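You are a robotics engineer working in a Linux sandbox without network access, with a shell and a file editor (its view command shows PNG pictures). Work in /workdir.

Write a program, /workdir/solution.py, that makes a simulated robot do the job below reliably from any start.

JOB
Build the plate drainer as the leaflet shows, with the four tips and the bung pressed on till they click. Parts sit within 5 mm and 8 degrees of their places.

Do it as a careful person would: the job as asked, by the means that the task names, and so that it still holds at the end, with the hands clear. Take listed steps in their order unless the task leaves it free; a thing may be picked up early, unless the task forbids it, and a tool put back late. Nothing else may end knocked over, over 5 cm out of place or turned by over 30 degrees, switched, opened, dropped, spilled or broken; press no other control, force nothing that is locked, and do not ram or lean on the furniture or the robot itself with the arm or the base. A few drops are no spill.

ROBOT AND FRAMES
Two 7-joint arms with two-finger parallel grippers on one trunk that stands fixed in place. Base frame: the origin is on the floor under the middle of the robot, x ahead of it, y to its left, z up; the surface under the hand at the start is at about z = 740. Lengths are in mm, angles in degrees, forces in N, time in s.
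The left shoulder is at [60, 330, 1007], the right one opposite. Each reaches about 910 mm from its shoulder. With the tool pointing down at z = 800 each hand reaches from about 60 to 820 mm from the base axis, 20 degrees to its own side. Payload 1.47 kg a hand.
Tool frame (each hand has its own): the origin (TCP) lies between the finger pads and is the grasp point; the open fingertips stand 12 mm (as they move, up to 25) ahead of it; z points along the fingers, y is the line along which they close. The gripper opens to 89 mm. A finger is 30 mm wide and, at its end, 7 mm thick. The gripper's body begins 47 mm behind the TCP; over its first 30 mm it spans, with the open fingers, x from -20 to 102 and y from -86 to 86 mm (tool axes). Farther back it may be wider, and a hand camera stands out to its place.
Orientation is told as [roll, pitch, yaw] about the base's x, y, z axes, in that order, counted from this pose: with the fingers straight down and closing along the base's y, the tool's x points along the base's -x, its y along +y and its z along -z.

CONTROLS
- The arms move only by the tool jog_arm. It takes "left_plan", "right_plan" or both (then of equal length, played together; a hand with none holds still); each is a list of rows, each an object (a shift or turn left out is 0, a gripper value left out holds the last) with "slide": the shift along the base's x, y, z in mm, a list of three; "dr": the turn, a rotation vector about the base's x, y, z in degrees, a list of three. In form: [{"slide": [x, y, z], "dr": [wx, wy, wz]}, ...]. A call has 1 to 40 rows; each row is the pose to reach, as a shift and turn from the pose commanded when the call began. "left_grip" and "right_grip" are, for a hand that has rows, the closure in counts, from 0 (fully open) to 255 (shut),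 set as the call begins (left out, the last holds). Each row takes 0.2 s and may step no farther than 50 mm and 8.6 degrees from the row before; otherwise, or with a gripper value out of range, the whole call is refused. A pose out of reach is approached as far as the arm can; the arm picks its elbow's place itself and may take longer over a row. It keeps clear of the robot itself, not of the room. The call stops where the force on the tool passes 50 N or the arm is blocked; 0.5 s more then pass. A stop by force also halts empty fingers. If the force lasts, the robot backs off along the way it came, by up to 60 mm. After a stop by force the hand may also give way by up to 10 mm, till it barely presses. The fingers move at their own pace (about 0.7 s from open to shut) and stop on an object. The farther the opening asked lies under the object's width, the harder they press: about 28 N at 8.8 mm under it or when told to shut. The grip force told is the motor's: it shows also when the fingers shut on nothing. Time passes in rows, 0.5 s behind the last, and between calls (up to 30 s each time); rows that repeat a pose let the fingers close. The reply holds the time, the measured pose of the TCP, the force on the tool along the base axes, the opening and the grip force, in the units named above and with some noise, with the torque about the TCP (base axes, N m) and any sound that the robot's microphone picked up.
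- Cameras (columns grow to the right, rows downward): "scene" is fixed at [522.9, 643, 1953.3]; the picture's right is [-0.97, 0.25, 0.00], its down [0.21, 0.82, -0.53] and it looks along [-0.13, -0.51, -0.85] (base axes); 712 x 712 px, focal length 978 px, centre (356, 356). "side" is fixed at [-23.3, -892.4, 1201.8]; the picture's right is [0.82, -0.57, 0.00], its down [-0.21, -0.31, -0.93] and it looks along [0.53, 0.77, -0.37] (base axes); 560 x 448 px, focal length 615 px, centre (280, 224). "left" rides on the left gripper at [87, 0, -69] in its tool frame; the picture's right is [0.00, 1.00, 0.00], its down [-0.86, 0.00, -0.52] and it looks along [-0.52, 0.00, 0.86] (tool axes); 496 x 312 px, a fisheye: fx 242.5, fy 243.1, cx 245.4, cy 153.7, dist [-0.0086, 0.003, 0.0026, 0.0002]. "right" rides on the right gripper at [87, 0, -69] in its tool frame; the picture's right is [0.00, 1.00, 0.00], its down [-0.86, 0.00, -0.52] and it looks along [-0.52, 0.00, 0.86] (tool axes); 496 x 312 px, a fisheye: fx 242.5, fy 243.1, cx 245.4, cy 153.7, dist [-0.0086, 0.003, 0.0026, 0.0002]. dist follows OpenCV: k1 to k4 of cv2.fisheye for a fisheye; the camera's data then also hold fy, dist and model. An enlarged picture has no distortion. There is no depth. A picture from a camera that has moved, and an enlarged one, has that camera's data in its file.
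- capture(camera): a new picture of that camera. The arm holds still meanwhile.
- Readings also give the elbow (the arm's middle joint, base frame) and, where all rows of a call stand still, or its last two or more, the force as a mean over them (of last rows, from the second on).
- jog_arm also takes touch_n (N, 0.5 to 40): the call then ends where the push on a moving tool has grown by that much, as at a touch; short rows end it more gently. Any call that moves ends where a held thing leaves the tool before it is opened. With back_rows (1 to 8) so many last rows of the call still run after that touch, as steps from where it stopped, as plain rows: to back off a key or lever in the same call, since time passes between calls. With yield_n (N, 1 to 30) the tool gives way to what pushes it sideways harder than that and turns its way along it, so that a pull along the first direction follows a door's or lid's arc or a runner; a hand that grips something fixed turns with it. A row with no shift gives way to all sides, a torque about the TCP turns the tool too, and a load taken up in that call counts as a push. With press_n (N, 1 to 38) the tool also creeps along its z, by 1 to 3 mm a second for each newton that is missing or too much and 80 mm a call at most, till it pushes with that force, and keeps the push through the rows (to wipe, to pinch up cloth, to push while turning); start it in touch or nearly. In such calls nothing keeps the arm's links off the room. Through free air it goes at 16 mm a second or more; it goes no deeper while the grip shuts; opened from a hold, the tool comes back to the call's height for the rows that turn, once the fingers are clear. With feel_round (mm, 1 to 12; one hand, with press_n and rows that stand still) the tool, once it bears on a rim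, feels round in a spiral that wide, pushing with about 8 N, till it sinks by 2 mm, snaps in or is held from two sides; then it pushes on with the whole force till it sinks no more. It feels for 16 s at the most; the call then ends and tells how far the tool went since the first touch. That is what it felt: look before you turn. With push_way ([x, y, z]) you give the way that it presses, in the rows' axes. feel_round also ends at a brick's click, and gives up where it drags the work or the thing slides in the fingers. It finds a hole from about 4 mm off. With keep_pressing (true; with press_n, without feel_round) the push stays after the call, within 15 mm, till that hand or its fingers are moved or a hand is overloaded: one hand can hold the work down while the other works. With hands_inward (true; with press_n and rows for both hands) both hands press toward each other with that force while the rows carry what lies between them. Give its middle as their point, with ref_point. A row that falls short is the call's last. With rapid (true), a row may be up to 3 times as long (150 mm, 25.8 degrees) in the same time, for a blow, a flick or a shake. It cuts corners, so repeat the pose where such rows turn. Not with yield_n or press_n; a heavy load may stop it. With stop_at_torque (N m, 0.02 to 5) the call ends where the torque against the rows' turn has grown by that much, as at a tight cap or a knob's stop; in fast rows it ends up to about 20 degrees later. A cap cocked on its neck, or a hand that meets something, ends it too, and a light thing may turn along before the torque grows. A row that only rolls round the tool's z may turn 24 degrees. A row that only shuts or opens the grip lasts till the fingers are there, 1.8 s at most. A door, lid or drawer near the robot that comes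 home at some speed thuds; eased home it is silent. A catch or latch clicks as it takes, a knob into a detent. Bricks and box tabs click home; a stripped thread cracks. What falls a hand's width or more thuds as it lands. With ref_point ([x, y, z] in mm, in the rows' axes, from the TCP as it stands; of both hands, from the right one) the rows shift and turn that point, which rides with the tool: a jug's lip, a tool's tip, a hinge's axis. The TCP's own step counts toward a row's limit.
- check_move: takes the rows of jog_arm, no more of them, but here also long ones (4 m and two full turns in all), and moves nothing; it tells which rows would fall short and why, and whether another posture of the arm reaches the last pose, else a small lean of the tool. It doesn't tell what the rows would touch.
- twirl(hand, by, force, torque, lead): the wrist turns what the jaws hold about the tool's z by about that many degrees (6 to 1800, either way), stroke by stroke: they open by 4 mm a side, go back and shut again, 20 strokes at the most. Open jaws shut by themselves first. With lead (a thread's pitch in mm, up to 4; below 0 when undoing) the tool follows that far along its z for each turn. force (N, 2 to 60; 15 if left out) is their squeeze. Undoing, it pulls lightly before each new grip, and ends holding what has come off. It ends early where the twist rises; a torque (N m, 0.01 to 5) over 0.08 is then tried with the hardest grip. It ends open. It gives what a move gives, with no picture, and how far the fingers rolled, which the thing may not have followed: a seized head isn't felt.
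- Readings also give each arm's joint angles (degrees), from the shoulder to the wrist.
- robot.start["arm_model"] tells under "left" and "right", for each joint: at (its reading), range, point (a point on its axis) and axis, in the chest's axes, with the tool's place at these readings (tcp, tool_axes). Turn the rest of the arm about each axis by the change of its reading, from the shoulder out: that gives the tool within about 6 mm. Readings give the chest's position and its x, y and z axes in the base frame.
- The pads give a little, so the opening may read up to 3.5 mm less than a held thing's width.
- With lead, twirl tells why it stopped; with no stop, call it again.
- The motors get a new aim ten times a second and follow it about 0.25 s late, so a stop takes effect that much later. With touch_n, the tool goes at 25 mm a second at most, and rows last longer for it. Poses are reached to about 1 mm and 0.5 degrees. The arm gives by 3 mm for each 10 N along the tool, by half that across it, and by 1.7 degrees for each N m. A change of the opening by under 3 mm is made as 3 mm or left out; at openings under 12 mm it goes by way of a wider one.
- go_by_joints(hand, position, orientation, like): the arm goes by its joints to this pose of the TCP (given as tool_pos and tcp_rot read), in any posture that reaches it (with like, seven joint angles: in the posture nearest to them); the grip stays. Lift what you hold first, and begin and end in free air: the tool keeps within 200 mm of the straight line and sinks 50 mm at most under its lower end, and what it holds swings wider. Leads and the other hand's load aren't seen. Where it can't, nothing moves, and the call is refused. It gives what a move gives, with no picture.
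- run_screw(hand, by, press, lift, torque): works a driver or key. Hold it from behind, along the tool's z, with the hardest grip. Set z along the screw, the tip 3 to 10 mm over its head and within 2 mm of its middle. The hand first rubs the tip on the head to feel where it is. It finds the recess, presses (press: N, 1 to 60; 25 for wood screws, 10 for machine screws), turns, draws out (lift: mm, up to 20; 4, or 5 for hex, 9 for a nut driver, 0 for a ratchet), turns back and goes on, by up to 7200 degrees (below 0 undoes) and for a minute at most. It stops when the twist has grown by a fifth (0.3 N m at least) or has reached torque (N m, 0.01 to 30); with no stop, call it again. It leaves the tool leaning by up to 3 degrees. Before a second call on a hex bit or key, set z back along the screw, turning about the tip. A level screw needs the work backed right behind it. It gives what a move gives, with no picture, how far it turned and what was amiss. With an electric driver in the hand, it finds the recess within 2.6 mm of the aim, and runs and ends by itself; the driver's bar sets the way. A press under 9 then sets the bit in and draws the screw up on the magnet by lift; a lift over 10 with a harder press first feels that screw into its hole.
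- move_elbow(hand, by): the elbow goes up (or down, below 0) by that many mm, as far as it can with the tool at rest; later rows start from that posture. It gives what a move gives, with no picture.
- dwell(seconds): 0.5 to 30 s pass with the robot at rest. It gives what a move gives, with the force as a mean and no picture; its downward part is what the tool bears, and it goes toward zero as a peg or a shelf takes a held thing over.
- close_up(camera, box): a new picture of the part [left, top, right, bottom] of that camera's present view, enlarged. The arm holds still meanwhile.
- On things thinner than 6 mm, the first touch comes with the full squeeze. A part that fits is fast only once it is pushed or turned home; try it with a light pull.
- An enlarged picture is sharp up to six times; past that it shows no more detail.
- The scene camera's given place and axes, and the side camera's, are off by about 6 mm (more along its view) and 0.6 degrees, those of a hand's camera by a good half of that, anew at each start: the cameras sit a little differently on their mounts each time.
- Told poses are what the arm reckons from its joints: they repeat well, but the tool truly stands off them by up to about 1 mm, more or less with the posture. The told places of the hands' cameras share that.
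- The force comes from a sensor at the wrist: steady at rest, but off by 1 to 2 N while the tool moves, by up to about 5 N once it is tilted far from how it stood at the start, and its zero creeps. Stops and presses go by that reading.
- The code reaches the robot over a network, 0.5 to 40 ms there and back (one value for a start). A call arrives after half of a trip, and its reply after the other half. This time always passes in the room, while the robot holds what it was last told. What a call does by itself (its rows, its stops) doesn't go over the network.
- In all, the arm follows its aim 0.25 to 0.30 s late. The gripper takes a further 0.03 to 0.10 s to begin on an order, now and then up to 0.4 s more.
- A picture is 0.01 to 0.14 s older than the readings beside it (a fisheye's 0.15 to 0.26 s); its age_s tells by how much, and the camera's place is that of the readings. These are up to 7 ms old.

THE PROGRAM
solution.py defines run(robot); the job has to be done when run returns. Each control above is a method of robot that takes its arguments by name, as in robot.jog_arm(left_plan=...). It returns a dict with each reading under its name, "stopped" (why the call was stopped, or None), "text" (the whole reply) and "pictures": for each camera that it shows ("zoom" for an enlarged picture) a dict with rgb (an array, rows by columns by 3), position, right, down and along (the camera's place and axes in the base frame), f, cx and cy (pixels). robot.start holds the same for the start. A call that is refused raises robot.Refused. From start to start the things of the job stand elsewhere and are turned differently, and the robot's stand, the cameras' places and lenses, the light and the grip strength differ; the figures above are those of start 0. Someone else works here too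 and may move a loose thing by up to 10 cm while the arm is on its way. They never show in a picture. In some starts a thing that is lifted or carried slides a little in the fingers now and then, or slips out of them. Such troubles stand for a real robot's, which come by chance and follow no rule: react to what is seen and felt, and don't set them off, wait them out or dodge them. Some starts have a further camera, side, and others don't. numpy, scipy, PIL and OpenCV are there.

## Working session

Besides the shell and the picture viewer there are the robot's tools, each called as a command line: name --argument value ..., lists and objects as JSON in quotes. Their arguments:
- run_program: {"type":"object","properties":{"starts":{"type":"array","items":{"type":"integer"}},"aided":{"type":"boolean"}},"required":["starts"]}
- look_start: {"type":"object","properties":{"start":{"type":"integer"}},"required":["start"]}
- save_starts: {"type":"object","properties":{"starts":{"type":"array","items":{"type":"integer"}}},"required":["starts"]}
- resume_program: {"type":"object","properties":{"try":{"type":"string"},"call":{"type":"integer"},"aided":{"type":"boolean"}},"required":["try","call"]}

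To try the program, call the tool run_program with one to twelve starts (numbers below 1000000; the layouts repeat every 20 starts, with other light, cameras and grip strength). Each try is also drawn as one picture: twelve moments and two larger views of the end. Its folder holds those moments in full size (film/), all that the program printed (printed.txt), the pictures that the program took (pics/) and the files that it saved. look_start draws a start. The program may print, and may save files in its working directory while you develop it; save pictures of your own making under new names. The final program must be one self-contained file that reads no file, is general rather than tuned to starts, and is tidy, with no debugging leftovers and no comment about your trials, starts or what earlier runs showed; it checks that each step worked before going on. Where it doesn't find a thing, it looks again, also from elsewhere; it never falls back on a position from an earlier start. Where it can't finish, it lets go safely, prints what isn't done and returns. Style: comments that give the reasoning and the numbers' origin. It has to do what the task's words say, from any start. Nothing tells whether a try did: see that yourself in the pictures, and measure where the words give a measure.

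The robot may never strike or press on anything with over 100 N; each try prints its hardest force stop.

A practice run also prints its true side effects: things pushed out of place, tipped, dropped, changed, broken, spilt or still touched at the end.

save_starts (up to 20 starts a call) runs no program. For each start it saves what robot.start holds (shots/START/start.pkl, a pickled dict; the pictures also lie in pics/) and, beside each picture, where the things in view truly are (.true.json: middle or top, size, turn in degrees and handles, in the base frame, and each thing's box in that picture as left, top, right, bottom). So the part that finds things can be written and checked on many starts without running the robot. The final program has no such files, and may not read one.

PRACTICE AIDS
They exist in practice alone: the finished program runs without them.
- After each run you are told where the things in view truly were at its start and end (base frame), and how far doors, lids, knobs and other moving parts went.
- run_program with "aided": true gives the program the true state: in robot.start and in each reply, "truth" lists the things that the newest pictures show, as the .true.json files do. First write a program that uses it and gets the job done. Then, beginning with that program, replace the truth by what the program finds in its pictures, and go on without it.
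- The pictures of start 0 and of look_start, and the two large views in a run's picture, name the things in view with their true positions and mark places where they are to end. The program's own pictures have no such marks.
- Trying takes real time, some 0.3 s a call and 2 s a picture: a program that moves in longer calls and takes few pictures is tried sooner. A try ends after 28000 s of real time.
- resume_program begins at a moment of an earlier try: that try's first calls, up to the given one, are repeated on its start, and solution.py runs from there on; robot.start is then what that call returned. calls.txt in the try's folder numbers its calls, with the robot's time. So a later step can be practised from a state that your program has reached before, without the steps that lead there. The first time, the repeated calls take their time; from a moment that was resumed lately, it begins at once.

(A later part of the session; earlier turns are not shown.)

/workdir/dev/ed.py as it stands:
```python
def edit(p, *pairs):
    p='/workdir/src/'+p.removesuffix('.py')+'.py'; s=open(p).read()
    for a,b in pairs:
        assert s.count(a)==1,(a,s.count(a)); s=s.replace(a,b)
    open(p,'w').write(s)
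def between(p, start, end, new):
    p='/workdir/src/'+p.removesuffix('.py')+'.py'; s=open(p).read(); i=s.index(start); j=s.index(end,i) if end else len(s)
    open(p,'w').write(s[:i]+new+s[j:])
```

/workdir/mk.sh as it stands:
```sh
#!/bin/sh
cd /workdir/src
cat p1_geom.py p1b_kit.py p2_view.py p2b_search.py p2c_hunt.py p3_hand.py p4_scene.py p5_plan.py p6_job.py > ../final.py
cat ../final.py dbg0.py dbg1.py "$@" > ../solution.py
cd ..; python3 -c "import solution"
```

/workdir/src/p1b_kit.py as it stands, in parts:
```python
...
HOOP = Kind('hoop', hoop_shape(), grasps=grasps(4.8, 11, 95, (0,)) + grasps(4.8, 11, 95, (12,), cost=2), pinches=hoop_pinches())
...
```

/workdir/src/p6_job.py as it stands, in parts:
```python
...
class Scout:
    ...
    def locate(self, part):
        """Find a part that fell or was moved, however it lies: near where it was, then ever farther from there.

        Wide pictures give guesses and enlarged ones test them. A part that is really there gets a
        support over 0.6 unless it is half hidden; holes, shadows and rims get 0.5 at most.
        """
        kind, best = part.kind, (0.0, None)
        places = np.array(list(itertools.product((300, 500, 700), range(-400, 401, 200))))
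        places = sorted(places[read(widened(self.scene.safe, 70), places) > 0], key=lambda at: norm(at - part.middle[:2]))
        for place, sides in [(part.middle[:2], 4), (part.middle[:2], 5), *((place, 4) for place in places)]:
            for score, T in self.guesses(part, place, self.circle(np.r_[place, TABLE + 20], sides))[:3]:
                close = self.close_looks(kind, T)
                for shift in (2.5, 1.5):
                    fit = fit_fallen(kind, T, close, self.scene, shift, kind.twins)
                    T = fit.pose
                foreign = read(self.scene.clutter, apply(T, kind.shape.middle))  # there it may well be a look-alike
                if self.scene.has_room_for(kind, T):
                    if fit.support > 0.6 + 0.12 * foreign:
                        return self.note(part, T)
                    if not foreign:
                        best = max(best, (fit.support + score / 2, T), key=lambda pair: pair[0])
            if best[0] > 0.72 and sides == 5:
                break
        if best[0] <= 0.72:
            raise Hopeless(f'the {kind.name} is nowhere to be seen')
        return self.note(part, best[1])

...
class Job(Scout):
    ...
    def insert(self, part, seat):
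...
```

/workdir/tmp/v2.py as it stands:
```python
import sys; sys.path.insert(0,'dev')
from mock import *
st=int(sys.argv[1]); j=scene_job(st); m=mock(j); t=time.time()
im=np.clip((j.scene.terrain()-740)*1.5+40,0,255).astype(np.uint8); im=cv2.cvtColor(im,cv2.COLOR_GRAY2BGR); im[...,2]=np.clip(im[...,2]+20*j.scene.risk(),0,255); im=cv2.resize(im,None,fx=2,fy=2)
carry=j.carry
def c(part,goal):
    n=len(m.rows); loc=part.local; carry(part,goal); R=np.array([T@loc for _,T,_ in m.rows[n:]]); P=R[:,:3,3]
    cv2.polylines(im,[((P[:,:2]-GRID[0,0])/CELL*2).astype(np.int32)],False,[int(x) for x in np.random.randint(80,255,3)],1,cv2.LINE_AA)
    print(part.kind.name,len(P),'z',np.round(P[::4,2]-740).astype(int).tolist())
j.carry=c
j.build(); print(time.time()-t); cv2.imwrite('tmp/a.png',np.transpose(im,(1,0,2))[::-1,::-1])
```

```bash
cd /workdir; cat > tmp/edit.py <<'E'
import sys; sys.path.insert(0,'dev')
from ed import *
edit('p6_job',
("""        Wide pictures give guesses and enlarged ones test them. A part that is really there gets a
        support over 0.6 unless it is half hidden; holes, shadows and rims get 0.5 at most.
        \"\"\"
        kind, best = part.kind, (0.0, None)
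""", """        Wide pictures give guesses and enlarged ones test them. A part that is really there gets a support
        over 0.6 unless it is half hidden, the hoop's mirroring wire over 0.5; holes, shadows and rims get less.
        \"\"\"
        kind, best, sure = part.kind, (0.0, None), 0.5 if part.kind is HOOP else 0.6
"""),
("if fit.support > 0.6 + 0.12 * foreign:", "if fit.support > sure + 0.12 * foreign:"))
E
python3 tmp/edit.py; ./mk.sh; timeout 500 python3 tmp/v2.py 3 | tail -3; cat dev/sum.py
```

```text
divider 20 z [15, 37, 40, 101, 110]
divider 20 z [15, 37, 40, 101, 110]
12.129700899124146
import sys,glob,re
for d in sorted(glob.glob('/workdir/runs/%s*'%sys.argv[1]),key=lambda d:int(d.split('start')[1])):
    out='##'+d.split('_')[-1]; last=None; tr=0
    for l in open(d+'/log.txt'):
        w=l.split(); s=None
        if not w: continue
        if w[0]=='==' and w[1]=='plan': kind=w[2]
        elif w[0]=='plan' and 'world' in l: s=' |%s/%s%s%s'%(kind[:3],w[1][0],re.search(r'world lean (\d+)',l)[1],' SH' if 'SHOVE' in l else ' HO' if 'HANDOVER' in l else ' SD' if 'SETDOWN' in l else '')
        elif w[0]=='LOWER': s=' %.0f'%float(w[4])
        elif w[0]=='SLID': s=' SLID'
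        elif w[0]=='DROPPED': s=' DROP'
        elif w[0]=='FOUND': s=' F'+''.join(w[2:5]).replace('.0','')+'t'+w[6]+w[7][:2]
        elif w[0]=='==' and w[1] in('set_down','find_again'): s=' '+w[1]
        elif w[0]=='PRINT' and 'test drop' not in l: s=' !'+re.sub(r'Trying again: |the ','',l[6:].strip())[:60]+'!'
        elif w[0]=='Traceback': s=' CRASH'
        elif 'heard:' in l: s=' <%s>'%re.search(r'heard: ([a-z, ]*)',l)[1]
        if 'left the tool' in l: s=(s or '')+' SLIP'
        if s and not(s==last and s.startswith(' !')): out+=s
        last=s or last
    print(out)
```

run_program --starts '[3,33,34,35,36,37,38,39,41,52,103,53]'

```text
start 3: the program ran to its end; ended at 762 s after 589 calls; force stops 0; side effects: none; picture: runs/028_start3/film.png
truly, at the start (base frame, mm): drip base middle [521.0, -76.0, 754.0], turned -92.0 degrees; hoop rail middle [320.0, 47.0, 751.0], turned -91.0 degrees; hoop rail middle [371.0, -199.0, 751.0], turned 93.0 degrees; plate hoop middle [400.0, 179.0, 798.0], turned 0.0 degrees; plate hoop middle [434.0, 179.0, 798.0], turned 0.0 degrees; plate hoop middle [468.0, 180.0, 798.0], turned 0.0 degrees; plate hoop middle [502.0, 180.0, 798.0], turned 0.0 degrees; plate hoop middle [536.0, 180.0, 798.0], turned 0.0 degrees; plate hoop middle [570.0, 180.0, 798.0], turned 0.0 degrees; glass prong middle [448.0, -285.0, 801.0], turned -96.0 degrees; glass prong middle [491.0, -290.0, 801.0], turned -96.0 degrees; glass prong middle [535.0, -295.0, 801.0], turned -96.0 degrees; glass prong middle [579.0, -300.0, 801.0], turned -96.0 degrees; cutlery holder middle [555.0, -378.0, 784.0], turned -95.0 degrees; cutlery divider middle [429.0, -396.0, 795.0], turned -99.0 degrees; cutlery divider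 middle [465.0, -402.0, 795.0], turned -99.0 degrees
truly, at the end (base frame, mm): drip base middle [521.0, -76.0, 754.0], turned -92.0 degrees; hoop rail middle [440.0, -34.0, 758.0], turned -92.0 degrees; hoop rail middle [524.0, -37.0, 758.0], turned 88.0 degrees; plate hoop middle [480.0, -111.0, 801.0], turned -92.0 degrees; plate hoop middle [481.0, -80.0, 801.0], turned -92.0 degrees; plate hoop middle [482.0, -50.0, 801.0], turned 88.0 degrees; plate hoop middle [483.0, -21.0, 801.0], turned 88.0 degrees; plate hoop middle [485.0, 11.0, 801.0], turned 88.0 degrees; plate hoop middle [485.0, 41.0, 801.0], turned 88.0 degrees; glass prong middle [586.0, -138.0, 804.0], turned -92.0 degrees; glass prong middle [589.0, -74.0, 804.0], turned -77.0 degrees; glass prong middle [591.0, -11.0, 804.0], turned -77.0 degrees; glass prong middle [594.0, 54.0, 804.0], turned -92.0 degrees; cutlery holder middle [480.0, -191.0, 791.0], turned -92.0 degrees; cutlery divider middle [495.0, -192.0, 802.0], turned 88.0 degrees; cutlery divider middle [465.0, -190.0, 802.0], turned 88.0 degrees
The plate drainer is built.

start 33: the program ran to its end; ended at 730 s after 574 calls; force stops 0; side effects: none; picture: runs/028_start33/film.png
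truly, at the start (base frame, mm): drip base middle [558.0, 5.0, 754.0], turned -93.0 degrees; hoop rail middle [377.0, 149.0, 751.0], turned -95.0 degrees; hoop rail middle [362.0, -117.0, 751.0], turned -74.0 degrees; plate hoop middle [458.0, 280.0, 798.0], turned 0.0 degrees; plate hoop middle [492.0, 280.0, 798.0], turned 0.0 degrees; plate hoop middle [526.0, 280.0, 798.0], turned 0.0 degrees; plate hoop middle [560.0, 280.0, 798.0], turned 0.0 degrees; plate hoop middle [594.0, 280.0, 798.0], turned 0.0 degrees; plate hoop middle [628.0, 280.0, 798.0], turned 0.0 degrees; glass prong middle [479.0, -203.0, 801.0], turned -89.0 degrees; glass prong middle [523.0, -202.0, 801.0], turned -89.0 degrees; glass prong middle [567.0, -202.0, 801.0], turned -89.0 degrees; glass prong middle [611.0, -201.0, 801.0], turned -89.0 degrees; cutlery holder middle [756.0, -268.0, 784.0], turned 29.0 degrees; cutlery divider middle [576.0, -280.0, 795.0], turned -105.0 degrees; cutlery divider middle [611.0, -289.0, 795.0], turned -105.0 degrees
truly, at the end (base frame, mm): drip base middle [558.0, 5.0, 754.0], turned -93.0 degrees; hoop rail middle [478.0, 46.0, 758.0], turned -93.0 degrees; hoop rail middle [562.0, 43.0, 758.0], turned -93.0 degrees; plate hoop middle [517.0, -32.0, 801.0], turned 88.0 degrees; plate hoop middle [518.0, 2.0, 801.0], turned 88.0 degrees; plate hoop middle [519.0, 30.0, 801.0], turned 87.0 degrees; plate hoop middle [521.0, 58.0, 801.0], turned 88.0 degrees; plate hoop middle [523.0, 90.0, 801.0], turned 88.0 degrees; plate hoop middle [524.0, 119.0, 801.0], turned 87.0 degrees; glass prong middle [633.0, 134.0, 804.0], turned -108.0 degrees; glass prong middle [629.0, 70.0, 804.0], turned -33.0 degrees; glass prong middle [627.0, 6.0, 804.0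], turned -33.0 degrees; glass prong middle [623.0, -59.0, 804.0], turned -78.0 degrees; cutlery holder middle [517.0, -110.0, 791.0], turned 87.0 degrees; cutlery divider middle [502.0, -109.0, 802.0], turned -93.0 degrees; cutlery divider middle [532.0, -111.0, 802.0], turned -93.0 degrees
The plate drainer is built.

start 34: the program ran to its end; ended at 724 s after 567 calls; force stops 0; side effects: none; picture: runs/028_start34/film.png
truly, at the start (base frame, mm): drip base middle [480.0, 122.0, 754.0], turned -93.0 degrees; hoop rail middle [305.0, 256.0, 751.0], turned -90.0 degrees; hoop rail middle [317.0, -67.0, 751.0], turned -93.0 degrees; plate hoop middle [370.0, 397.0, 798.0], turned -9.0 degrees; plate hoop middle [403.0, 392.0, 798.0], turned -9.0 degrees; plate hoop middle [437.0, 387.0, 798.0], turned -9.0 degrees; plate hoop middle [471.0, 382.0, 798.0], turned -9.0 degrees; plate hoop middle [504.0, 377.0, 798.0], turned -9.0 degrees; plate hoop middle [538.0, 372.0, 798.0], turned -9.0 degrees; glass prong middle [403.0, -91.0, 801.0], turned -94.0 degrees; glass prong middle [447.0, -94.0, 801.0], turned -94.0 degrees; glass prong middle [490.0, -97.0, 801.0], turned -94.0 degrees; glass prong middle [534.0, -101.0, 801.0], turned -94.0 degrees; cutlery holder middle [635.0, -191.0, 784.0], turned 155.0 degrees; cutlery divider middle [379.0, -177.0, 795.0], turned -94.0 degrees; cutlery divider middle [415.0, -180.0, 795.0], turned -94.0 degrees
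truly, at the end (base frame, mm): drip base middle [480.0, 122.0, 754.0], turned -93.0 degrees; hoop rail middle [400.0, 164.0, 758.0], turned -93.0 degrees; hoop rail middle [484.0, 160.0, 758.0], turned -93.0 degrees; plate hoop middle [446.0, 237.0, 801.0], turned -93.0 degrees; plate hoop middle [444.0, 207.0, 801.0], turned -93.0 degrees; plate hoop middle [443.0, 177.0, 801.0], turned -93.0 degrees; plate hoop middle [442.0, 147.0, 801.0], turned -93.0 degrees; plate hoop middle [440.0, 115.0, 801.0], turned -93.0 degrees; plate hoop middle [439.0, 85.0, 801.0], turned -93.0 degrees; glass prong middle [554.0, 250.0, 804.0], turned -63.0 degrees; glass prong middle [551.0, 187.0, 804.0], turned -78.0 degrees; glass prong middle [548.0, 123.0, 804.0], turned -78.0 degrees; glass prong middle [545.0, 59.0, 804.0], turned -78.0 degrees; cutlery holder middle [438.0, 8.0, 791.0], turned 87.0 degrees; cutlery divider middle [453.0, 7.0, 802.0], turned -93.0 degrees; cutlery divider middle [423.0, 8.0, 802.0], turned -93.0 degrees
The plate drainer is built.

start 35: the program ran to its end; ended at 747 s after 588 calls; force stops 0; side effects: none; picture: runs/028_start35/film.png
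truly, at the start (base frame, mm): drip base middle [432.0, 69.0, 754.0], turned -97.0 degrees; hoop rail middle [223.0, 95.0, 751.0], turned -90.0 degrees; hoop rail middle [269.0, -21.0, 751.0], turned -87.0 degrees; plate hoop middle [350.0, 321.0, 798.0], turned -1.0 degrees; plate hoop middle [384.0, 320.0, 798.0], turned -1.0 degrees; plate hoop middle [418.0, 319.0, 798.0], turned -1.0 degrees; plate hoop middle [452.0, 319.0, 798.0], turned -1.0 degrees; plate hoop middle [486.0, 318.0, 798.0], turned -1.0 degrees; plate hoop middle [520.0, 317.0, 798.0], turned -1.0 degrees; glass prong middle [376.0, -143.0, 801.0], turned -95.0 degrees; glass prong middle [420.0, -147.0, 801.0], turned -95.0 degrees; glass prong middle [464.0, -151.0, 801.0], turned -95.0 degrees; glass prong middle [507.0, -155.0, 801.0], turned -95.0 degrees; cutlery holder middle [532.0, -297.0, 784.0], turned -38.0 degrees; cutlery divider middle [303.0, -260.0, 795.0], turned -86.0 degrees; cutlery divider middle [339.0, -257.0, 795.0], turned -86.0 degrees
truly, at the end (base frame, mm): drip base middle [432.0, 69.0, 754.0], turned -97.0 degrees; hoop rail middle [439.0, 107.0, 758.0], turned -97.0 degrees; hoop rail middle [356.0, 118.0, 758.0], turned -97.0 degrees; plate hoop middle [407.0, 187.0, 801.0], turned 83.0 degrees; plate hoop middle [403.0, 157.0, 801.0], turned 83.0 degrees; plate hoop middle [400.0, 125.0, 801.0], turned 83.0 degrees; plate hoop middle [396.0, 100.0, 801.0], turned 83.0 degrees; plate hoop middle [392.0, 68.0, 801.0], turned 82.0 degrees; plate hoop middle [387.0, 37.0, 801.0], turned 82.0 degrees; glass prong middle [516.0, 192.0, 804.0], turned -82.0 degrees; glass prong middle [508.0, 128.0, 804.0], turned -83.0 degrees; glass prong middle [500.0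, 64.0, 804.0], turned -98.0 degrees; glass prong middle [491.0, 1.0, 804.0], turned -83.0 degrees; cutlery holder middle [381.0, -40.0, 791.0], turned -97.0 degrees; cutlery divider middle [395.0, -41.0, 802.0], turned -98.0 degrees; cutlery divider middle [366.0, -38.0, 802.0], turned -98.0 degrees
The plate drainer is built.

start 36: the program ran to its end; ended at 1170 s after 889 calls; force stops 0; side effects: sump pump seal tipped; sump pump seal was pushed out of place; picture: runs/028_start36/film.png
truly, at the start (base frame, mm): drip base middle [554.0, 2.0, 754.0], turned -92.0 degrees; hoop rail middle [391.0, 121.0, 751.0], turned -97.0 degrees; hoop rail middle [386.0, -140.0, 751.0], turned 97.0 degrees; plate hoop middle [458.0, 280.0, 798.0], turned 0.0 degrees; plate hoop middle [492.0, 280.0, 798.0], turned 0.0 degrees; plate hoop middle [526.0, 280.0, 798.0], turned 0.0 degrees; plate hoop middle [560.0, 280.0, 798.0], turned 0.0 degrees; plate hoop middle [594.0, 280.0, 798.0], turned 0.0 degrees; plate hoop middle [628.0, 280.0, 798.0], turned 0.0 degrees; glass prong middle [533.0, -217.0, 801.0], turned -90.0 degrees; glass prong middle [577.0, -218.0, 801.0], turned -90.0 degrees; glass prong middle [621.0, -218.0, 801.0], turned -90.0 degrees; glass prong middle [665.0, -218.0, 801.0], turned -90.0 degrees; cutlery holder middle [792.0, -261.0, 784.0], turned 73.0 degrees; cutlery divider middle [520.0, -298.0, 795.0], turned -101.0 degrees; cutlery divider middle [555.0, -305.0, 795.0], turned -101.0 degrees
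truly, at the end (base frame, mm): drip base middle [555.0, 2.0, 754.0], turned -92.0 degrees; hoop rail middle [558.0, 40.0, 758.0], turned -92.0 degrees; hoop rail middle [474.0, 43.0, 758.0], turned 88.0 degrees; plate hoop middle [514.0, -31.0, 801.0], turned -92.0 degrees; plate hoop middle [515.0, -3.0, 801.0], turned 88.0 degrees; plate hoop middle [516.0, 27.0, 801.0], turned 88.0 degrees; plate hoop middle [517.0, 57.0, 801.0], turned 88.0 degrees; plate hoop middle [518.0, 89.0, 801.0], turned 88.0 degrees; plate hoop middle [520.0, 115.0, 801.0], turned 88.0 degrees; glass prong middle [628.0, 131.0, 804.0], turned -108.0 degrees; glass prong middle [622.0, 3.0, 804.0], turned -32.0 degrees; glass prong middle [620.0, -61.0, 804.0], turned -77.0 degrees; glass prong middle [625.0, 67.0, 804.0], turned -47.0 degrees; cutlery holder middle [513.0, -112.0, 791.0], turned 88.0 degrees; cutlery divider middle [499.0, -112.0, 802.0], turned -92.0 degrees; cutlery divider middle [528.0, -112.0, 802.0], turned -92.0 degrees
The plate drainer is built.

start 37: the program ran to its end; ended at 723 s after 563 calls; force stops 0; side effects: none; picture: runs/028_start37/film.png
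truly, at the start (base frame, mm): drip base middle [557.0, -82.0, 754.0], turned -96.0 degrees; hoop rail middle [386.0, 85.0, 751.0], turned -99.0 degrees; hoop rail middle [341.0, -250.0, 751.0], turned -96.0 degrees; plate hoop middle [458.0, 196.0, 798.0], turned -4.0 degrees; plate hoop middle [492.0, 193.0, 798.0], turned -4.0 degrees; plate hoop middle [526.0, 191.0, 798.0], turned -4.0 degrees; plate hoop middle [560.0, 188.0, 798.0], turned -4.0 degrees; plate hoop middle [593.0, 186.0, 798.0], turned -4.0 degrees; plate hoop middle [627.0, 183.0, 798.0], turned -4.0 degrees; glass prong middle [563.0, -303.0, 801.0], turned -85.0 degrees; glass prong middle [607.0, -299.0, 801.0], turned -85.0 degrees; glass prong middle [651.0, -295.0, 801.0], turned -85.0 degrees; glass prong middle [695.0, -291.0, 801.0], turned -85.0 degrees; cutlery holder middle [634.0, -396.0, 784.0], turned 37.0 degrees; cutlery divider middle [431.0, -399.0, 795.0], turned -91.0 degrees; cutlery divider middle [467.0, -400.0, 795.0], turned -91.0 degrees
truly, at the end (base frame, mm): drip base middle [557.0, -82.0, 754.0], turned -96.0 degrees; hoop rail middle [564.0, -44.0, 758.0], turned -96.0 degrees; hoop rail middle [480.0, -36.0, 758.0], turned -96.0 degrees; plate hoop middle [514.0, -115.0, 801.0], turned 85.0 degrees; plate hoop middle [517.0, -85.0, 801.0], turned 84.0 degrees; plate hoop middle [520.0, -55.0, 801.0], turned 84.0 degrees; plate hoop middle [523.0, -25.0, 801.0], turned 84.0 degrees; plate hoop middle [527.0, 7.0, 801.0], turned 84.0 degrees; plate hoop middle [530.0, 35.0, 801.0], turned 84.0 degrees; glass prong middle [619.0, -149.0, 804.0], turned -66.0 degrees; glass prong middle [625.0, -85.0, 804.0], turned -65.0 degrees; glass prong middle [631.0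, -21.0, 804.0], turned -65.0 degrees; glass prong middle [638.0, 43.0, 804.0], turned -66.0 degrees; cutlery holder middle [511.0, -194.0, 791.0], turned 85.0 degrees; cutlery divider middle [525.0, -196.0, 802.0], turned 85.0 degrees; cutlery divider middle [496.0, -193.0, 802.0], turned 85.0 degrees
The plate drainer is built.

start 38: the program ran to its end; ended at 751 s after 581 calls; force stops 0; side effects: none; picture: runs/028_start38/film.png
truly, at the start (base frame, mm): drip base middle [485.0, 50.0, 754.0], turned -90.0 degrees; hoop rail middle [314.0, 280.0, 751.0], turned -98.0 degrees; hoop rail middle [277.0, -57.0, 751.0], turned -85.0 degrees; plate hoop middle [403.0, 357.0, 798.0], turned 5.0 degrees; plate hoop middle [437.0, 360.0, 798.0], turned 5.0 degrees; plate hoop middle [471.0, 364.0, 798.0], turned 5.0 degrees; plate hoop middle [505.0, 367.0, 798.0], turned 5.0 degrees; plate hoop middle [539.0, 370.0, 798.0], turned 5.0 degrees; plate hoop middle [573.0, 373.0, 798.0], turned 5.0 degrees; glass prong middle [397.0, -155.0, 801.0], turned -90.0 degrees; glass prong middle [441.0, -155.0, 801.0], turned -90.0 degrees; glass prong middle [485.0, -155.0, 801.0], turned -90.0 degrees; glass prong middle [529.0, -155.0, 801.0], turned -90.0 degrees; cutlery holder middle [652.0, -204.0, 784.0], turned 123.0 degrees; cutlery divider middle [466.0, -246.0, 795.0], turned -80.0 degrees; cutlery divider middle [502.0, -240.0, 795.0], turned -80.0 degrees
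truly, at the end (base frame, mm): drip base middle [485.0, 50.0, 754.0], turned -90.0 degrees; hoop rail middle [403.0, 87.0, 758.0], turned -90.0 degrees; hoop rail middle [487.0, 88.0, 758.0], turned -90.0 degrees; plate hoop middle [445.0, 162.0, 801.0], turned 90.0 degrees; plate hoop middle [445.0, 133.0, 801.0], turned 90.0 degrees; plate hoop middle [445.0, 103.0, 801.0], turned 90.0 degrees; plate hoop middle [445.0, 70.0, 801.0], turned 90.0 degrees; plate hoop middle [446.0, 42.0, 801.0], turned 90.0 degrees; plate hoop middle [445.0, 13.0, 801.0], turned 90.0 degrees; glass prong middle [553.0, 182.0, 804.0], turned -74.0 degrees; glass prong middle [553.0, 118.0, 804.0], turned -90.0 degrees; glass prong middle [553.0, -10.0, 804.0], turned -89.0 degrees; glass prong middle [553.0, 54.0, 804.0], turned -75.0 degrees; cutlery holder middle [449.0, -67.0, 791.0], turned 90.0 degrees; cutlery divider middle [434.0, -66.0, 802.0], turned -90.0 degrees; cutlery divider middle [465.0, -67.0, 802.0], turned -90.0 degrees
The plate drainer is built.

start 39: the program ran to its end; ended at 701 s after 557 calls; force stops 0; side effects: none; picture: runs/028_start39/film.png
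truly, at the start (base frame, mm): drip base middle [502.0, -95.0, 754.0], turned -89.0 degrees; hoop rail middle [283.0, -26.0, 751.0], turned -88.0 degrees; hoop rail middle [314.0, -295.0, 751.0], turned 114.0 degrees; plate hoop middle [432.0, 193.0, 798.0], turned 2.0 degrees; plate hoop middle [466.0, 194.0, 798.0], turned 2.0 degrees; plate hoop middle [500.0, 195.0, 798.0], turned 2.0 degrees; plate hoop middle [534.0, 197.0, 798.0], turned 2.0 degrees; plate hoop middle [568.0, 198.0, 798.0], turned 2.0 degrees; plate hoop middle [602.0, 199.0, 798.0], turned 2.0 degrees; glass prong middle [438.0, -307.0, 801.0], turned -90.0 degrees; glass prong middle [482.0, -308.0, 801.0], turned -90.0 degrees; glass prong middle [526.0, -308.0, 801.0], turned -90.0 degrees; glass prong middle [570.0, -308.0, 801.0], turned -90.0 degrees; cutlery holder middle [545.0, -446.0, 784.0], turned 68.0 degrees; cutlery divider middle [401.0, -401.0, 795.0], turned -89.0 degrees; cutlery divider middle [437.0, -400.0, 795.0], turned -89.0 degrees
truly, at the end (base frame, mm): drip base middle [502.0, -95.0, 754.0], turned -89.0 degrees; hoop rail middle [504.0, -57.0, 758.0], turned -89.0 degrees; hoop rail middle [420.0, -57.0, 758.0], turned 91.0 degrees; plate hoop middle [464.0, -132.0, 801.0], turned 90.0 degrees; plate hoop middle [463.0, -102.0, 801.0], turned 90.0 degrees; plate hoop middle [462.0, -73.0, 801.0], turned 90.0 degrees; plate hoop middle [462.0, -42.0, 801.0], turned 90.0 degrees; plate hoop middle [461.0, -10.0, 801.0], turned 90.0 degrees; plate hoop middle [461.0, 18.0, 801.0], turned 91.0 degrees; glass prong middle [571.0, -154.0, 804.0], turned -74.0 degrees; glass prong middle [570.0, -90.0, 804.0], turned -61.0 degrees; glass prong middle [569.0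, -26.0, 804.0], turned -59.0 degrees; glass prong middle [568.0, 38.0, 804.0], turned -59.0 degrees; cutlery holder middle [469.0, -211.0, 791.0], turned 91.0 degrees; cutlery divider middle [483.0, -211.0, 802.0], turned 91.0 degrees; cutlery divider middle [453.0, -212.0, 802.0], turned 90.0 degrees
The plate drainer is built.

start 41: the program ran to its end; ended at 721 s after 561 calls; force stops 0; side effects: none; picture: runs/028_start41/film.png
truly, at the start (base frame, mm): drip base middle [437.0, 37.0, 754.0], turned -91.0 degrees; hoop rail middle [285.0, 153.0, 751.0], turned -91.0 degrees; hoop rail middle [273.0, -89.0, 751.0], turned -92.0 degrees; plate hoop middle [358.0, 275.0, 798.0], turned 3.0 degrees; plate hoop middle [392.0, 277.0, 798.0], turned 3.0 degrees; plate hoop middle [426.0, 278.0, 798.0], turned 3.0 degrees; plate hoop middle [460.0, 280.0, 798.0], turned 3.0 degrees; plate hoop middle [494.0, 282.0, 798.0], turned 3.0 degrees; plate hoop middle [528.0, 283.0, 798.0], turned 3.0 degrees; glass prong middle [362.0, -176.0, 801.0], turned -92.0 degrees; glass prong middle [406.0, -177.0, 801.0], turned -92.0 degrees; glass prong middle [450.0, -179.0, 801.0], turned -92.0 degrees; glass prong middle [494.0, -181.0, 801.0], turned -92.0 degrees; cutlery holder middle [620.0, -354.0, 784.0], turned 6.0 degrees; cutlery divider middle [492.0, -268.0, 795.0], turned -104.0 degrees; cutlery divider middle [527.0, -277.0, 795.0], turned -104.0 degrees
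truly, at the end (base frame, mm): drip base middle [437.0, 37.0, 754.0], turned -91.0 degrees; hoop rail middle [440.0, 75.0, 758.0], turned -90.0 degrees; hoop rail middle [356.0, 76.0, 758.0], turned -90.0 degrees; plate hoop middle [398.0, 152.0, 801.0], turned -91.0 degrees; plate hoop middle [398.0, 120.0, 801.0], turned 90.0 degrees; plate hoop middle [398.0, 90.0, 801.0], turned 89.0 degrees; plate hoop middle [398.0, 60.0, 801.0], turned 90.0 degrees; plate hoop middle [397.0, 30.0, 801.0], turned 89.0 degrees; plate hoop middle [397.0, 0.0, 801.0], turned 89.0 degrees; glass prong middle [507.0, 169.0, 804.0], turned -76.0 degrees; glass prong middle [506.0, 104.0, 804.0], turned -90.0 degrees; glass prong middle [504.0, -24.0, 804.0], turned -91.0 degrees; glass prong middle [505.0, 40.0, 804.0], turned -60.0 degrees; cutlery holder middle [400.0, -79.0, 791.0], turned 89.0 degrees; cutlery divider middle [385.0, -80.0, 802.0], turned -91.0 degrees; cutlery divider middle [414.0, -80.0, 802.0], turned -90.0 degrees
The plate drainer is built.

start 52: the program ran to its end; ended at 769 s after 592 calls; force stops 0; side effects: none; picture: runs/028_start52/film.png
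truly, at the start (base frame, mm): drip base middle [593.0, -40.0, 754.0], turned -90.0 degrees; hoop rail middle [433.0, 83.0, 751.0], turned -96.0 degrees; hoop rail middle [412.0, -255.0, 751.0], turned -91.0 degrees; plate hoop middle [555.0, 289.0, 798.0], turned -10.0 degrees; plate hoop middle [588.0, 283.0, 798.0], turned -10.0 degrees; plate hoop middle [622.0, 277.0, 798.0], turned -10.0 degrees; plate hoop middle [655.0, 271.0, 798.0], turned -10.0 degrees; plate hoop middle [689.0, 265.0, 798.0], turned -10.0 degrees; plate hoop middle [722.0, 260.0, 798.0], turned -10.0 degrees; glass prong middle [512.0, -245.0, 801.0], turned -90.0 degrees; glass prong middle [556.0, -245.0, 801.0], turned -90.0 degrees; glass prong middle [600.0, -245.0, 801.0], turned -90.0 degrees; glass prong middle [644.0, -245.0, 801.0], turned -90.0 degrees; cutlery holder middle [673.0, -353.0, 784.0], turned 142.0 degrees; cutlery divider middle [545.0, -333.0, 795.0], turned -63.0 degrees; cutlery divider middle [577.0, -316.0, 795.0], turned -63.0 degrees
truly, at the end (base frame, mm): drip base middle [593.0, -40.0, 754.0], turned -90.0 degrees; hoop rail middle [596.0, -1.0, 758.0], turned -90.0 degrees; hoop rail middle [512.0, -2.0, 758.0], turned -90.0 degrees; plate hoop middle [554.0, -79.0, 801.0], turned -90.0 degrees; plate hoop middle [554.0, -45.0, 801.0], turned -90.0 degrees; plate hoop middle [554.0, -19.0, 801.0], turned -90.0 degrees; plate hoop middle [554.0, 15.0, 801.0], turned -90.0 degrees; plate hoop middle [554.0, 45.0, 801.0], turned -90.0 degrees; plate hoop middle [554.0, 75.0, 801.0], turned -90.0 degrees; glass prong middle [661.0, 93.0, 804.0], turned -90.0 degrees; glass prong middle [661.0, -36.0, 804.0], turned -39.0 degrees; glass prong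 middle [661.0, -100.0, 804.0], turned -90.0 degrees; glass prong middle [661.0, 28.0, 804.0], turned -45.0 degrees; cutlery holder middle [557.0, -157.0, 791.0], turned 90.0 degrees; cutlery divider middle [542.0, -157.0, 802.0], turned 90.0 degrees; cutlery divider middle [572.0, -157.0, 802.0], turned 90.0 degrees
The plate drainer is built.

start 103: the program ran to its end; ended at 739 s after 583 calls; force stops 0; side effects: none; picture: runs/028_start103/film.png
truly, at the start (base frame, mm): drip base middle [521.0, -76.0, 754.0], turned -92.0 degrees; hoop rail middle [320.0, 47.0, 751.0], turned -91.0 degrees; hoop rail middle [371.0, -199.0, 751.0], turned 93.0 degrees; plate hoop middle [400.0, 179.0, 798.0], turned 0.0 degrees; plate hoop middle [434.0, 179.0, 798.0], turned 0.0 degrees; plate hoop middle [468.0, 180.0, 798.0], turned 0.0 degrees; plate hoop middle [502.0, 180.0, 798.0], turned 0.0 degrees; plate hoop middle [536.0, 180.0, 798.0], turned 0.0 degrees; plate hoop middle [570.0, 180.0, 798.0], turned 0.0 degrees; glass prong middle [448.0, -285.0, 801.0], turned -96.0 degrees; glass prong middle [491.0, -290.0, 801.0], turned -96.0 degrees; glass prong middle [535.0, -295.0, 801.0], turned -96.0 degrees; glass prong middle [579.0, -300.0, 801.0], turned -96.0 degrees; cutlery holder middle [555.0, -378.0, 784.0], turned -95.0 degrees; cutlery divider middle [429.0, -396.0, 795.0], turned -99.0 degrees; cutlery divider middle [465.0, -402.0, 795.0], turned -99.0 degrees
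truly, at the end (base frame, mm): drip base middle [521.0, -76.0, 754.0], turned -92.0 degrees; hoop rail middle [441.0, -34.0, 758.0], turned -92.0 degrees; hoop rail middle [525.0, -38.0, 758.0], turned 88.0 degrees; plate hoop middle [485.0, 39.0, 801.0], turned 88.0 degrees; plate hoop middle [484.0, 11.0, 801.0], turned 88.0 degrees; plate hoop middle [483.0, -21.0, 801.0], turned 88.0 degrees; plate hoop middle [482.0, -51.0, 801.0], turned 88.0 degrees; plate hoop middle [481.0, -83.0, 801.0], turned 88.0 degrees; plate hoop middle [480.0, -110.0, 801.0], turned 88.0 degrees; glass prong middle [586.0, -138.0, 804.0], turned -92.0 degrees; glass prong middle [589.0, -75.0, 804.0], turned -77.0 degrees; glass prong middle [591.0, -11.0, 804.0], turned -77.0 degrees; glass prong middle [594.0, 53.0, 804.0], turned -62.0 degrees; cutlery holder middle [480.0, -191.0, 791.0], turned -92.0 degrees; cutlery divider middle [495.0, -192.0, 802.0], turned 88.0 degrees; cutlery divider middle [464.0, -191.0, 802.0], turned 88.0 degrees
The plate drainer is built.

start 53: the program ran to its end; ended at 788 s after 609 calls; force stops 0; side effects: none; picture: runs/028_start53/film.png
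truly, at the start (base frame, mm): drip base middle [558.0, 5.0, 754.0], turned -93.0 degrees; hoop rail middle [377.0, 149.0, 751.0], turned -95.0 degrees; hoop rail middle [362.0, -118.0, 751.0], turned -74.0 degrees; plate hoop middle [458.0, 280.0, 798.0], turned 0.0 degrees; plate hoop middle [492.0, 280.0, 798.0], turned 0.0 degrees; plate hoop middle [526.0, 280.0, 798.0], turned 0.0 degrees; plate hoop middle [560.0, 280.0, 798.0], turned 0.0 degrees; plate hoop middle [594.0, 280.0, 798.0], turned 0.0 degrees; plate hoop middle [628.0, 280.0, 798.0], turned 0.0 degrees; glass prong middle [479.0, -203.0, 801.0], turned -89.0 degrees; glass prong middle [523.0, -203.0, 801.0], turned -89.0 degrees; glass prong middle [567.0, -202.0, 801.0], turned -89.0 degrees; glass prong middle [611.0, -201.0, 801.0], turned -89.0 degrees; cutlery holder middle [756.0, -268.0, 784.0], turned 29.0 degrees; cutlery divider middle [576.0, -280.0, 795.0], turned -106.0 degrees; cutlery divider middle [611.0, -290.0, 795.0], turned -106.0 degrees
truly, at the end (base frame, mm): drip base middle [558.0, 4.0, 754.0], turned -93.0 degrees; hoop rail middle [478.0, 47.0, 758.0], turned -93.0 degrees; hoop rail middle [562.0, 43.0, 758.0], turned -93.0 degrees; plate hoop middle [516.0, -30.0, 801.0], turned 87.0 degrees; plate hoop middle [519.0, -2.0, 801.0], turned 87.0 degrees; plate hoop middle [520.0, 30.0, 801.0], turned 87.0 degrees; plate hoop middle [521.0, 60.0, 801.0], turned 88.0 degrees; plate hoop middle [523.0, 90.0, 801.0], turned 88.0 degrees; plate hoop middle [524.0, 120.0, 801.0], turned 88.0 degrees; glass prong middle [633.0, 133.0, 804.0], turned -108.0 degrees; glass prong middle [629.0, 69.0, 804.0], turned -32.0 degrees; glass prong middle [626.0, 5.0,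 804.0], turned -32.0 degrees; glass prong middle [623.0, -59.0, 804.0], turned -93.0 degrees; cutlery holder middle [517.0, -109.0, 791.0], turned 87.0 degrees; cutlery divider middle [502.0, -109.0, 802.0], turned -93.0 degrees; cutlery divider middle [532.0, -110.0, 802.0], turned -93.0 degrees
The plate drainer is built.
```

```bash
cd /workdir; python3 dev/sum.py 028; grep -v '^ *$' runs/028_start36/log.txt | cut -c1-200 | wc -l; cat runs/028_start36/printed.txt | tail -20
```

```text
##start3 |rai/l0 -0 |rai/r0 0 |hoo/r0 -0 |hoo/r0 -0 |hoo/l0 -1 |hoo/l0 -0 |hoo/l0 -0 |hoo/l0 0 |bun/r0 8 <snap> |pro/r0 0 |pro/r0 0 |pro/r0 20 19 -0 |pro/r0 0 |tip/l0 7 <snap> |tip/r0 7 <snap> |tip/r0 7 <snap> |tip/r12 7 <snap> |hol/r0 0 |div/r0 -0 |div/r0 1 !The plate drainer is built.!
##start33 |rai/l0 0 |rai/r0 -0 |hoo/l0 -0 |hoo/l0 -0 |hoo/l0 -0 |hoo/l0 -1 |hoo/l0 -0 |hoo/l0 -0 |bun/l15 9 9 <snap> |pro/l12 1 |pro/l12 -0 |pro/r12 -0 |pro/r0 -0 |tip/l0 7 <snap> |tip/l0 6 <snap> |tip/l15 7 <snap> |tip/l15 9 <snap> |hol/r15 -1 |div/r0 84 -0 |div/r0 85 1 !The plate drainer is built.!
##start34 |rai/l0 0 |rai/r0 -0 |hoo/l0 -1 |hoo/l0 -1 |hoo/l0 -1 |hoo/l0 -0 |hoo/l0 -0 |hoo/l0 -0 |bun/r0 9 <snap> |pro/l0 0 |pro/l0 -1 |pro/l0 -1 |pro/r0 0 |tip/l0 7 <snap> |tip/r12 8 <snap> |tip/l15 6 <snap> |tip/r32 8 <snap> |hol/r0 -0 |div/r0 0 |div/l0 83 80 -0 !The plate drainer is built.!
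##start35 |rai/r0 16 -1 |rai/r0 16 -0 |hoo/l0 0 |hoo/l0 0 |hoo/l0 -1 |hoo/l0 -0 |hoo/l0 -0 |hoo/l0 0 |bun/l0 9 <snap> |pro/l0 0 |pro/l0 -0 |pro/l0 19 -0 |pro/r0 19 0 |tip/l0 7 <snap> |tip/l0 7 <snap> |tip/l15 7 <snap> |tip/r24 8 <snap> |hol/r0 13 -0 |div/l0 80 0 |div/l0 0 !The plate drainer is built.!
##start36 |rai/r0 20 3 F[562,130,774]t171fa |rai/l9 SLIP !rail slipped out.! F[551,129,772]t15fa |rai/r15 -1 |rai/l0 0 |hoo/l0 find_again !hoop stand had been moved.! |hoo/l0 !hoop is not where it was.! F[668,408,743]t89fa |hoo/l0 HO !left hand did not arrive (stopped in row 4 (left hand): forc! |hoo/l0 HO !left hand did not arrive (stopped in row 3 (left hand): forc! |hoo/l8 HO 18 -3 |hoo/l0 0 |hoo/l0 -0 |hoo/l0 0 |hoo/l0 -0 |hoo/l0 0 |bun/r0 9 <snap> |pro/l12 0 |pro/r12 0 |pro/r12 19 19 -0 |pro/r0 0 |tip/l0 7 <snap> |tip/r12 8 <snap> |tip/r12 8 <snap> |tip/r24 8 <snap> |hol/r15 13 0 |div/r0 -0 |div/r0 SLIP SLIP !right hand did not arrive (stopped in row 9 (right hand): he! SLIP F[537,-214,768]t90fa |div/r8 HO -0 !The plate drainer is built.!
##start37 |rai/r0 -0 |rai/l0 1 |hoo/l0 -0 |hoo/l0 -1 |hoo/l0 -1 |hoo/l0 -0 |hoo/l0 -0 |hoo/l0 -0 |bun/r0 9 <snap> |pro/r12 20 20 -0 |pro/r0 -0 |pro/r0 0 |pro/r0 0 |tip/r12 8 <snap> |tip/r12 8 <snap> |tip/r0 7 <snap> |tip/r24 7 <snap> |hol/r0 0 |div/r0 -0 |div/r0 0 !The plate drainer is built.!
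##start38 |rai/l0 1 |rai/r0 0 |hoo/l0 0 |hoo/l0 -0 |hoo/l0 0 |hoo/l0 -1 |hoo/l0 -0 |hoo/l0 1 |bun/l0 9 <snap> |pro/l0 1 |pro/l0 -0 |pro/r0 -0 |pro/r0 -0 |tip/r12 8 <snap> |tip/r24 7 <snap> |tip/l15 7 <snap> |tip/l15 7 <snap> |hol/r0 -0 |div/r0 -0 |div/r0 1 !The plate drainer is built.!
##start39 |rai/l0 0 |rai/l0 0 |hoo/l0 -0 |hoo/l0 0 |hoo/l0 0 |hoo/l0 0 |hoo/l0 0 |hoo/l0 0 |bun/r0 9 <snap> |pro/r0 1 |pro/r0 -0 |pro/r0 0 |pro/r0 -0 |tip/r0 8 <snap> |tip/r0 8 <snap> |tip/r0 9 8 <snap> |tip/r12 7 <snap> |hol/r0 0 |div/r0 -0 |div/r0 1 !The plate drainer is built.!
##start41 |rai/r0 -0 |rai/l0 0 |hoo/l0 -0 |hoo/l0 -1 |hoo/l0 -0 |hoo/l0 -0 |hoo/l0 -0 |hoo/r0 1 |bun/r15 9 <snap> |pro/l0 1 |pro/l0 -0 |pro/r0 1 |pro/r0 20 -0 |tip/l0 8 <snap> |tip/r0 7 <snap> |tip/r12 7 <snap> |tip/r24 8 <snap> |hol/r0 -0 |div/r0 0 |div/r0 1 !The plate drainer is built.!
##start52 |rai/r0 -0 |rai/l0 17 0 |hoo/l0 -0 |hoo/l0 -1 |hoo/l0 15 -3 |hoo/l0 -1 |hoo/l0 -1 |hoo/l0 17 17 17 -1 |bun/r0 8 <snap> |pro/l12 -0 |pro/r12 19 -1 |pro/r12 -1 |pro/r0 0 |tip/l0 7 <snap> |tip/r12 7 <snap> |tip/r12 8 <snap> |tip/r12 8 <snap> |hol/r0 12 12 -0 |div/r0 -0 |div/r0 0 !The plate drainer is built.!
##start53 |rai/l0 -0 |rai/r0 !fingers met something on their way to rail.! F[393,68,751]t180fa |rai/r0 0 |hoo/l0 -0 |hoo/l0 -1 |hoo/l0 -1 |hoo/l0 -0 |hoo/l0 -0 |hoo/l0 1 |bun/l15 9 <snap> |pro/l12 0 |pro/l12 -1 |pro/r12 20 20 -0 |pro/r0 20 0 |tip/l0 8 <snap> |tip/l0 7 <snap> |tip/l15 7 <snap> |tip/r32 9 7 <snap> |hol/r15 -0 |div/r0 1 |div/r0 1 !The plate drainer is built.!
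##start103 |rai/l0 0 |rai/l0 -0 |hoo/l0 21 -0 |hoo/l0 -0 |hoo/l0 -1 |hoo/l0 -0 |hoo/l0 0 |hoo/l0 -1 |bun/r0 10 <snap> |pro/r0 -0 |pro/r0 20 -0 |pro/r0 -1 |pro/r0 1 |tip/r12 9 9 10 <snap> |tip/r0 9 <snap> |tip/r12 6 <snap> |tip/l12 8 <snap> |hol/r0 14 1 |div/r0 1 |div/r0 84 2 !The plate drainer is built.!
1238
The plate drainer is built.
```

```bash
cd /workdir; grep -n -i 'moved\|is not where\|did not arrive\|slipped\|HO\|FIND\|pick ' runs/028_start36/log.txt | cut -c1-220 | head -60; ls runs/028_start36 | head -30
```

```text
110:== pick rail t=142
113:   look v025 right pick rail
116:   look v026 right pick rail
178:== pick rail t=215
182:   look v039 left pick rail
185:   look v040 left pick rail
192:!! TROUBLE in pick the rail slipped out
193:PRINT Trying again: the rail slipped out.
228:== pick rail t=273
232:   look v048 right pick rail
235:   look v049 right pick rail
262:== pick rail t=316
265:   look v054 left pick rail
268:   look v055 left pick rail
291:== plan hoop t=344
294:== pick hoop t=344
296:   look v060 left pick hoop
297:     fit hoop stand [60] sup 0.10 n 197 [-3.6, 0.6, -0.2, -0.0, 0.0, 0.5]
298:== find_again hoop stand t=347
310:!! TROUBLE in pick the hoop stand had been moved
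311:PRINT Trying again: the hoop stand had been moved.
312:== plan hoop t=357
315:== pick hoop t=357
318:   look v065 left pick hoop
319:     fit hoop stand [65] sup 0.63 n 195 [-0.1, 0.9, -0.0, -0.0, -0.0, -0.0]
320:   look v066 left pick hoop
321:     fit hoop [66] sup 0.09 n 103 [-0.0, -0.0, -0.0, 0.0, -0.0, -0.2]
322:!! TROUBLE in pick the hoop is not where it was
323:PRINT Trying again: the hoop is not where it was.
324:== locate hoop t=365
327:   look v067 left locate hoop
329:   look v068 left locate hoop
331:   look v069 left locate hoop
333:   look v070 left locate hoop
335:     fallen hoop [67, 68, 69, 70] sup 0.35 n 511 [411.2, 176.2, 779.9] tilt 90
336:     fallen hoop [67, 68, 69, 70] sup 0.23 n 556 [409.0, 188.7, 778.7] tilt 90
337:     fallen hoop [67, 68, 69, 70] sup 0.14 n 291 [749.2, 329.4, 786.4] tilt 132
338:     fallen hoop [67, 68, 69, 70] sup 0.26 n 555 [410.7, 207.8, 778.8] tilt 91
339:     fallen hoop [67, 68, 69, 70] sup 0.24 n 493 [408.4, 279.2, 778.7] tilt 92
340:     fallen hoop [67, 68, 69, 70] sup 0.31 n 547 [409.0, 233.5, 780.0] tilt 89
341:     fallen hoop [67, 68, 69, 70] sup 0.10 n 502 [558.8, 212.3, 797.8] tilt 1
342:     fallen hoop [67, 68, 69, 70] sup 0.05 n 538 [459.3, 282.3, 798.2] tilt 1
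343:     fallen hoop [67, 68, 69, 70] sup 0.05 n 452 [521.1, 89.1, 800.5] tilt 0
344:     fallen hoop [67, 68, 69, 70] sup 0.06 n 411 [524.0, 118.4, 800.4] tilt 1
346:   look v071 left locate hoop
348:   look v072 left locate hoop
350:   look v073 left locate hoop
352:   look v074 left locate hoop
354:   look v075 left locate hoop
356:     fallen hoop [71, 72, 73, 74, 75] sup 0.14 n 345 [759.5, 331.4, 784.4] tilt 88
357:     fallen hoop [71, 72, 73, 74, 75] sup 0.20 n 358 [744.2, 348.5, 778.2] tilt 94
358:     fallen hoop [71, 72, 73, 74, 75] sup 0.14 n 355 [736.4, 336.1, 779.8] tilt 97
359:     fallen hoop [71, 72, 73, 74, 75] sup 0.13 n 370 [747.8, 417.3, 752.5] tilt 90
360:     fallen hoop [71, 72, 73, 74, 75] sup 0.18 n 433 [719.6, 419.9, 748.2] tilt 90
361:     fallen hoop [71, 72, 73, 74, 75] sup 0.21 n 507 [707.4, 416.3, 749.0] tilt 81
362:     fallen hoop [71, 72, 73, 74, 75] sup 0.07 n 627 [551.3, 216.4, 797.1] tilt 1
363:     fallen hoop [71, 72, 73, 74, 75] sup 0.03 n 698 [457.4, 282.6, 797.2] tilt 2
364:     fallen hoop [71, 72, 73, 74, 75] sup 0.01 n 507 [512.0, 89.4, 797.0] tilt 2
365:     fallen hoop [71, 72, 73, 74, 75] sup 0.12 n 600 [527.1, 120.8, 802.1] tilt 1
367:   look v076 left locate hoop
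calls.txt
film
film.png
fits.pks
log.txt
pics
printed.txt
snaps.pks
solution.py
v000.png
v001.png
v002.png
v003.png
v004.png
v005.png
v006.png
v007.png
v008.png
v009.png
v010.png
v011.png
v012.png
v013.png
v014.png
v015.png
v016.png
v017.png
v018.png
v019.png
v020.png
```

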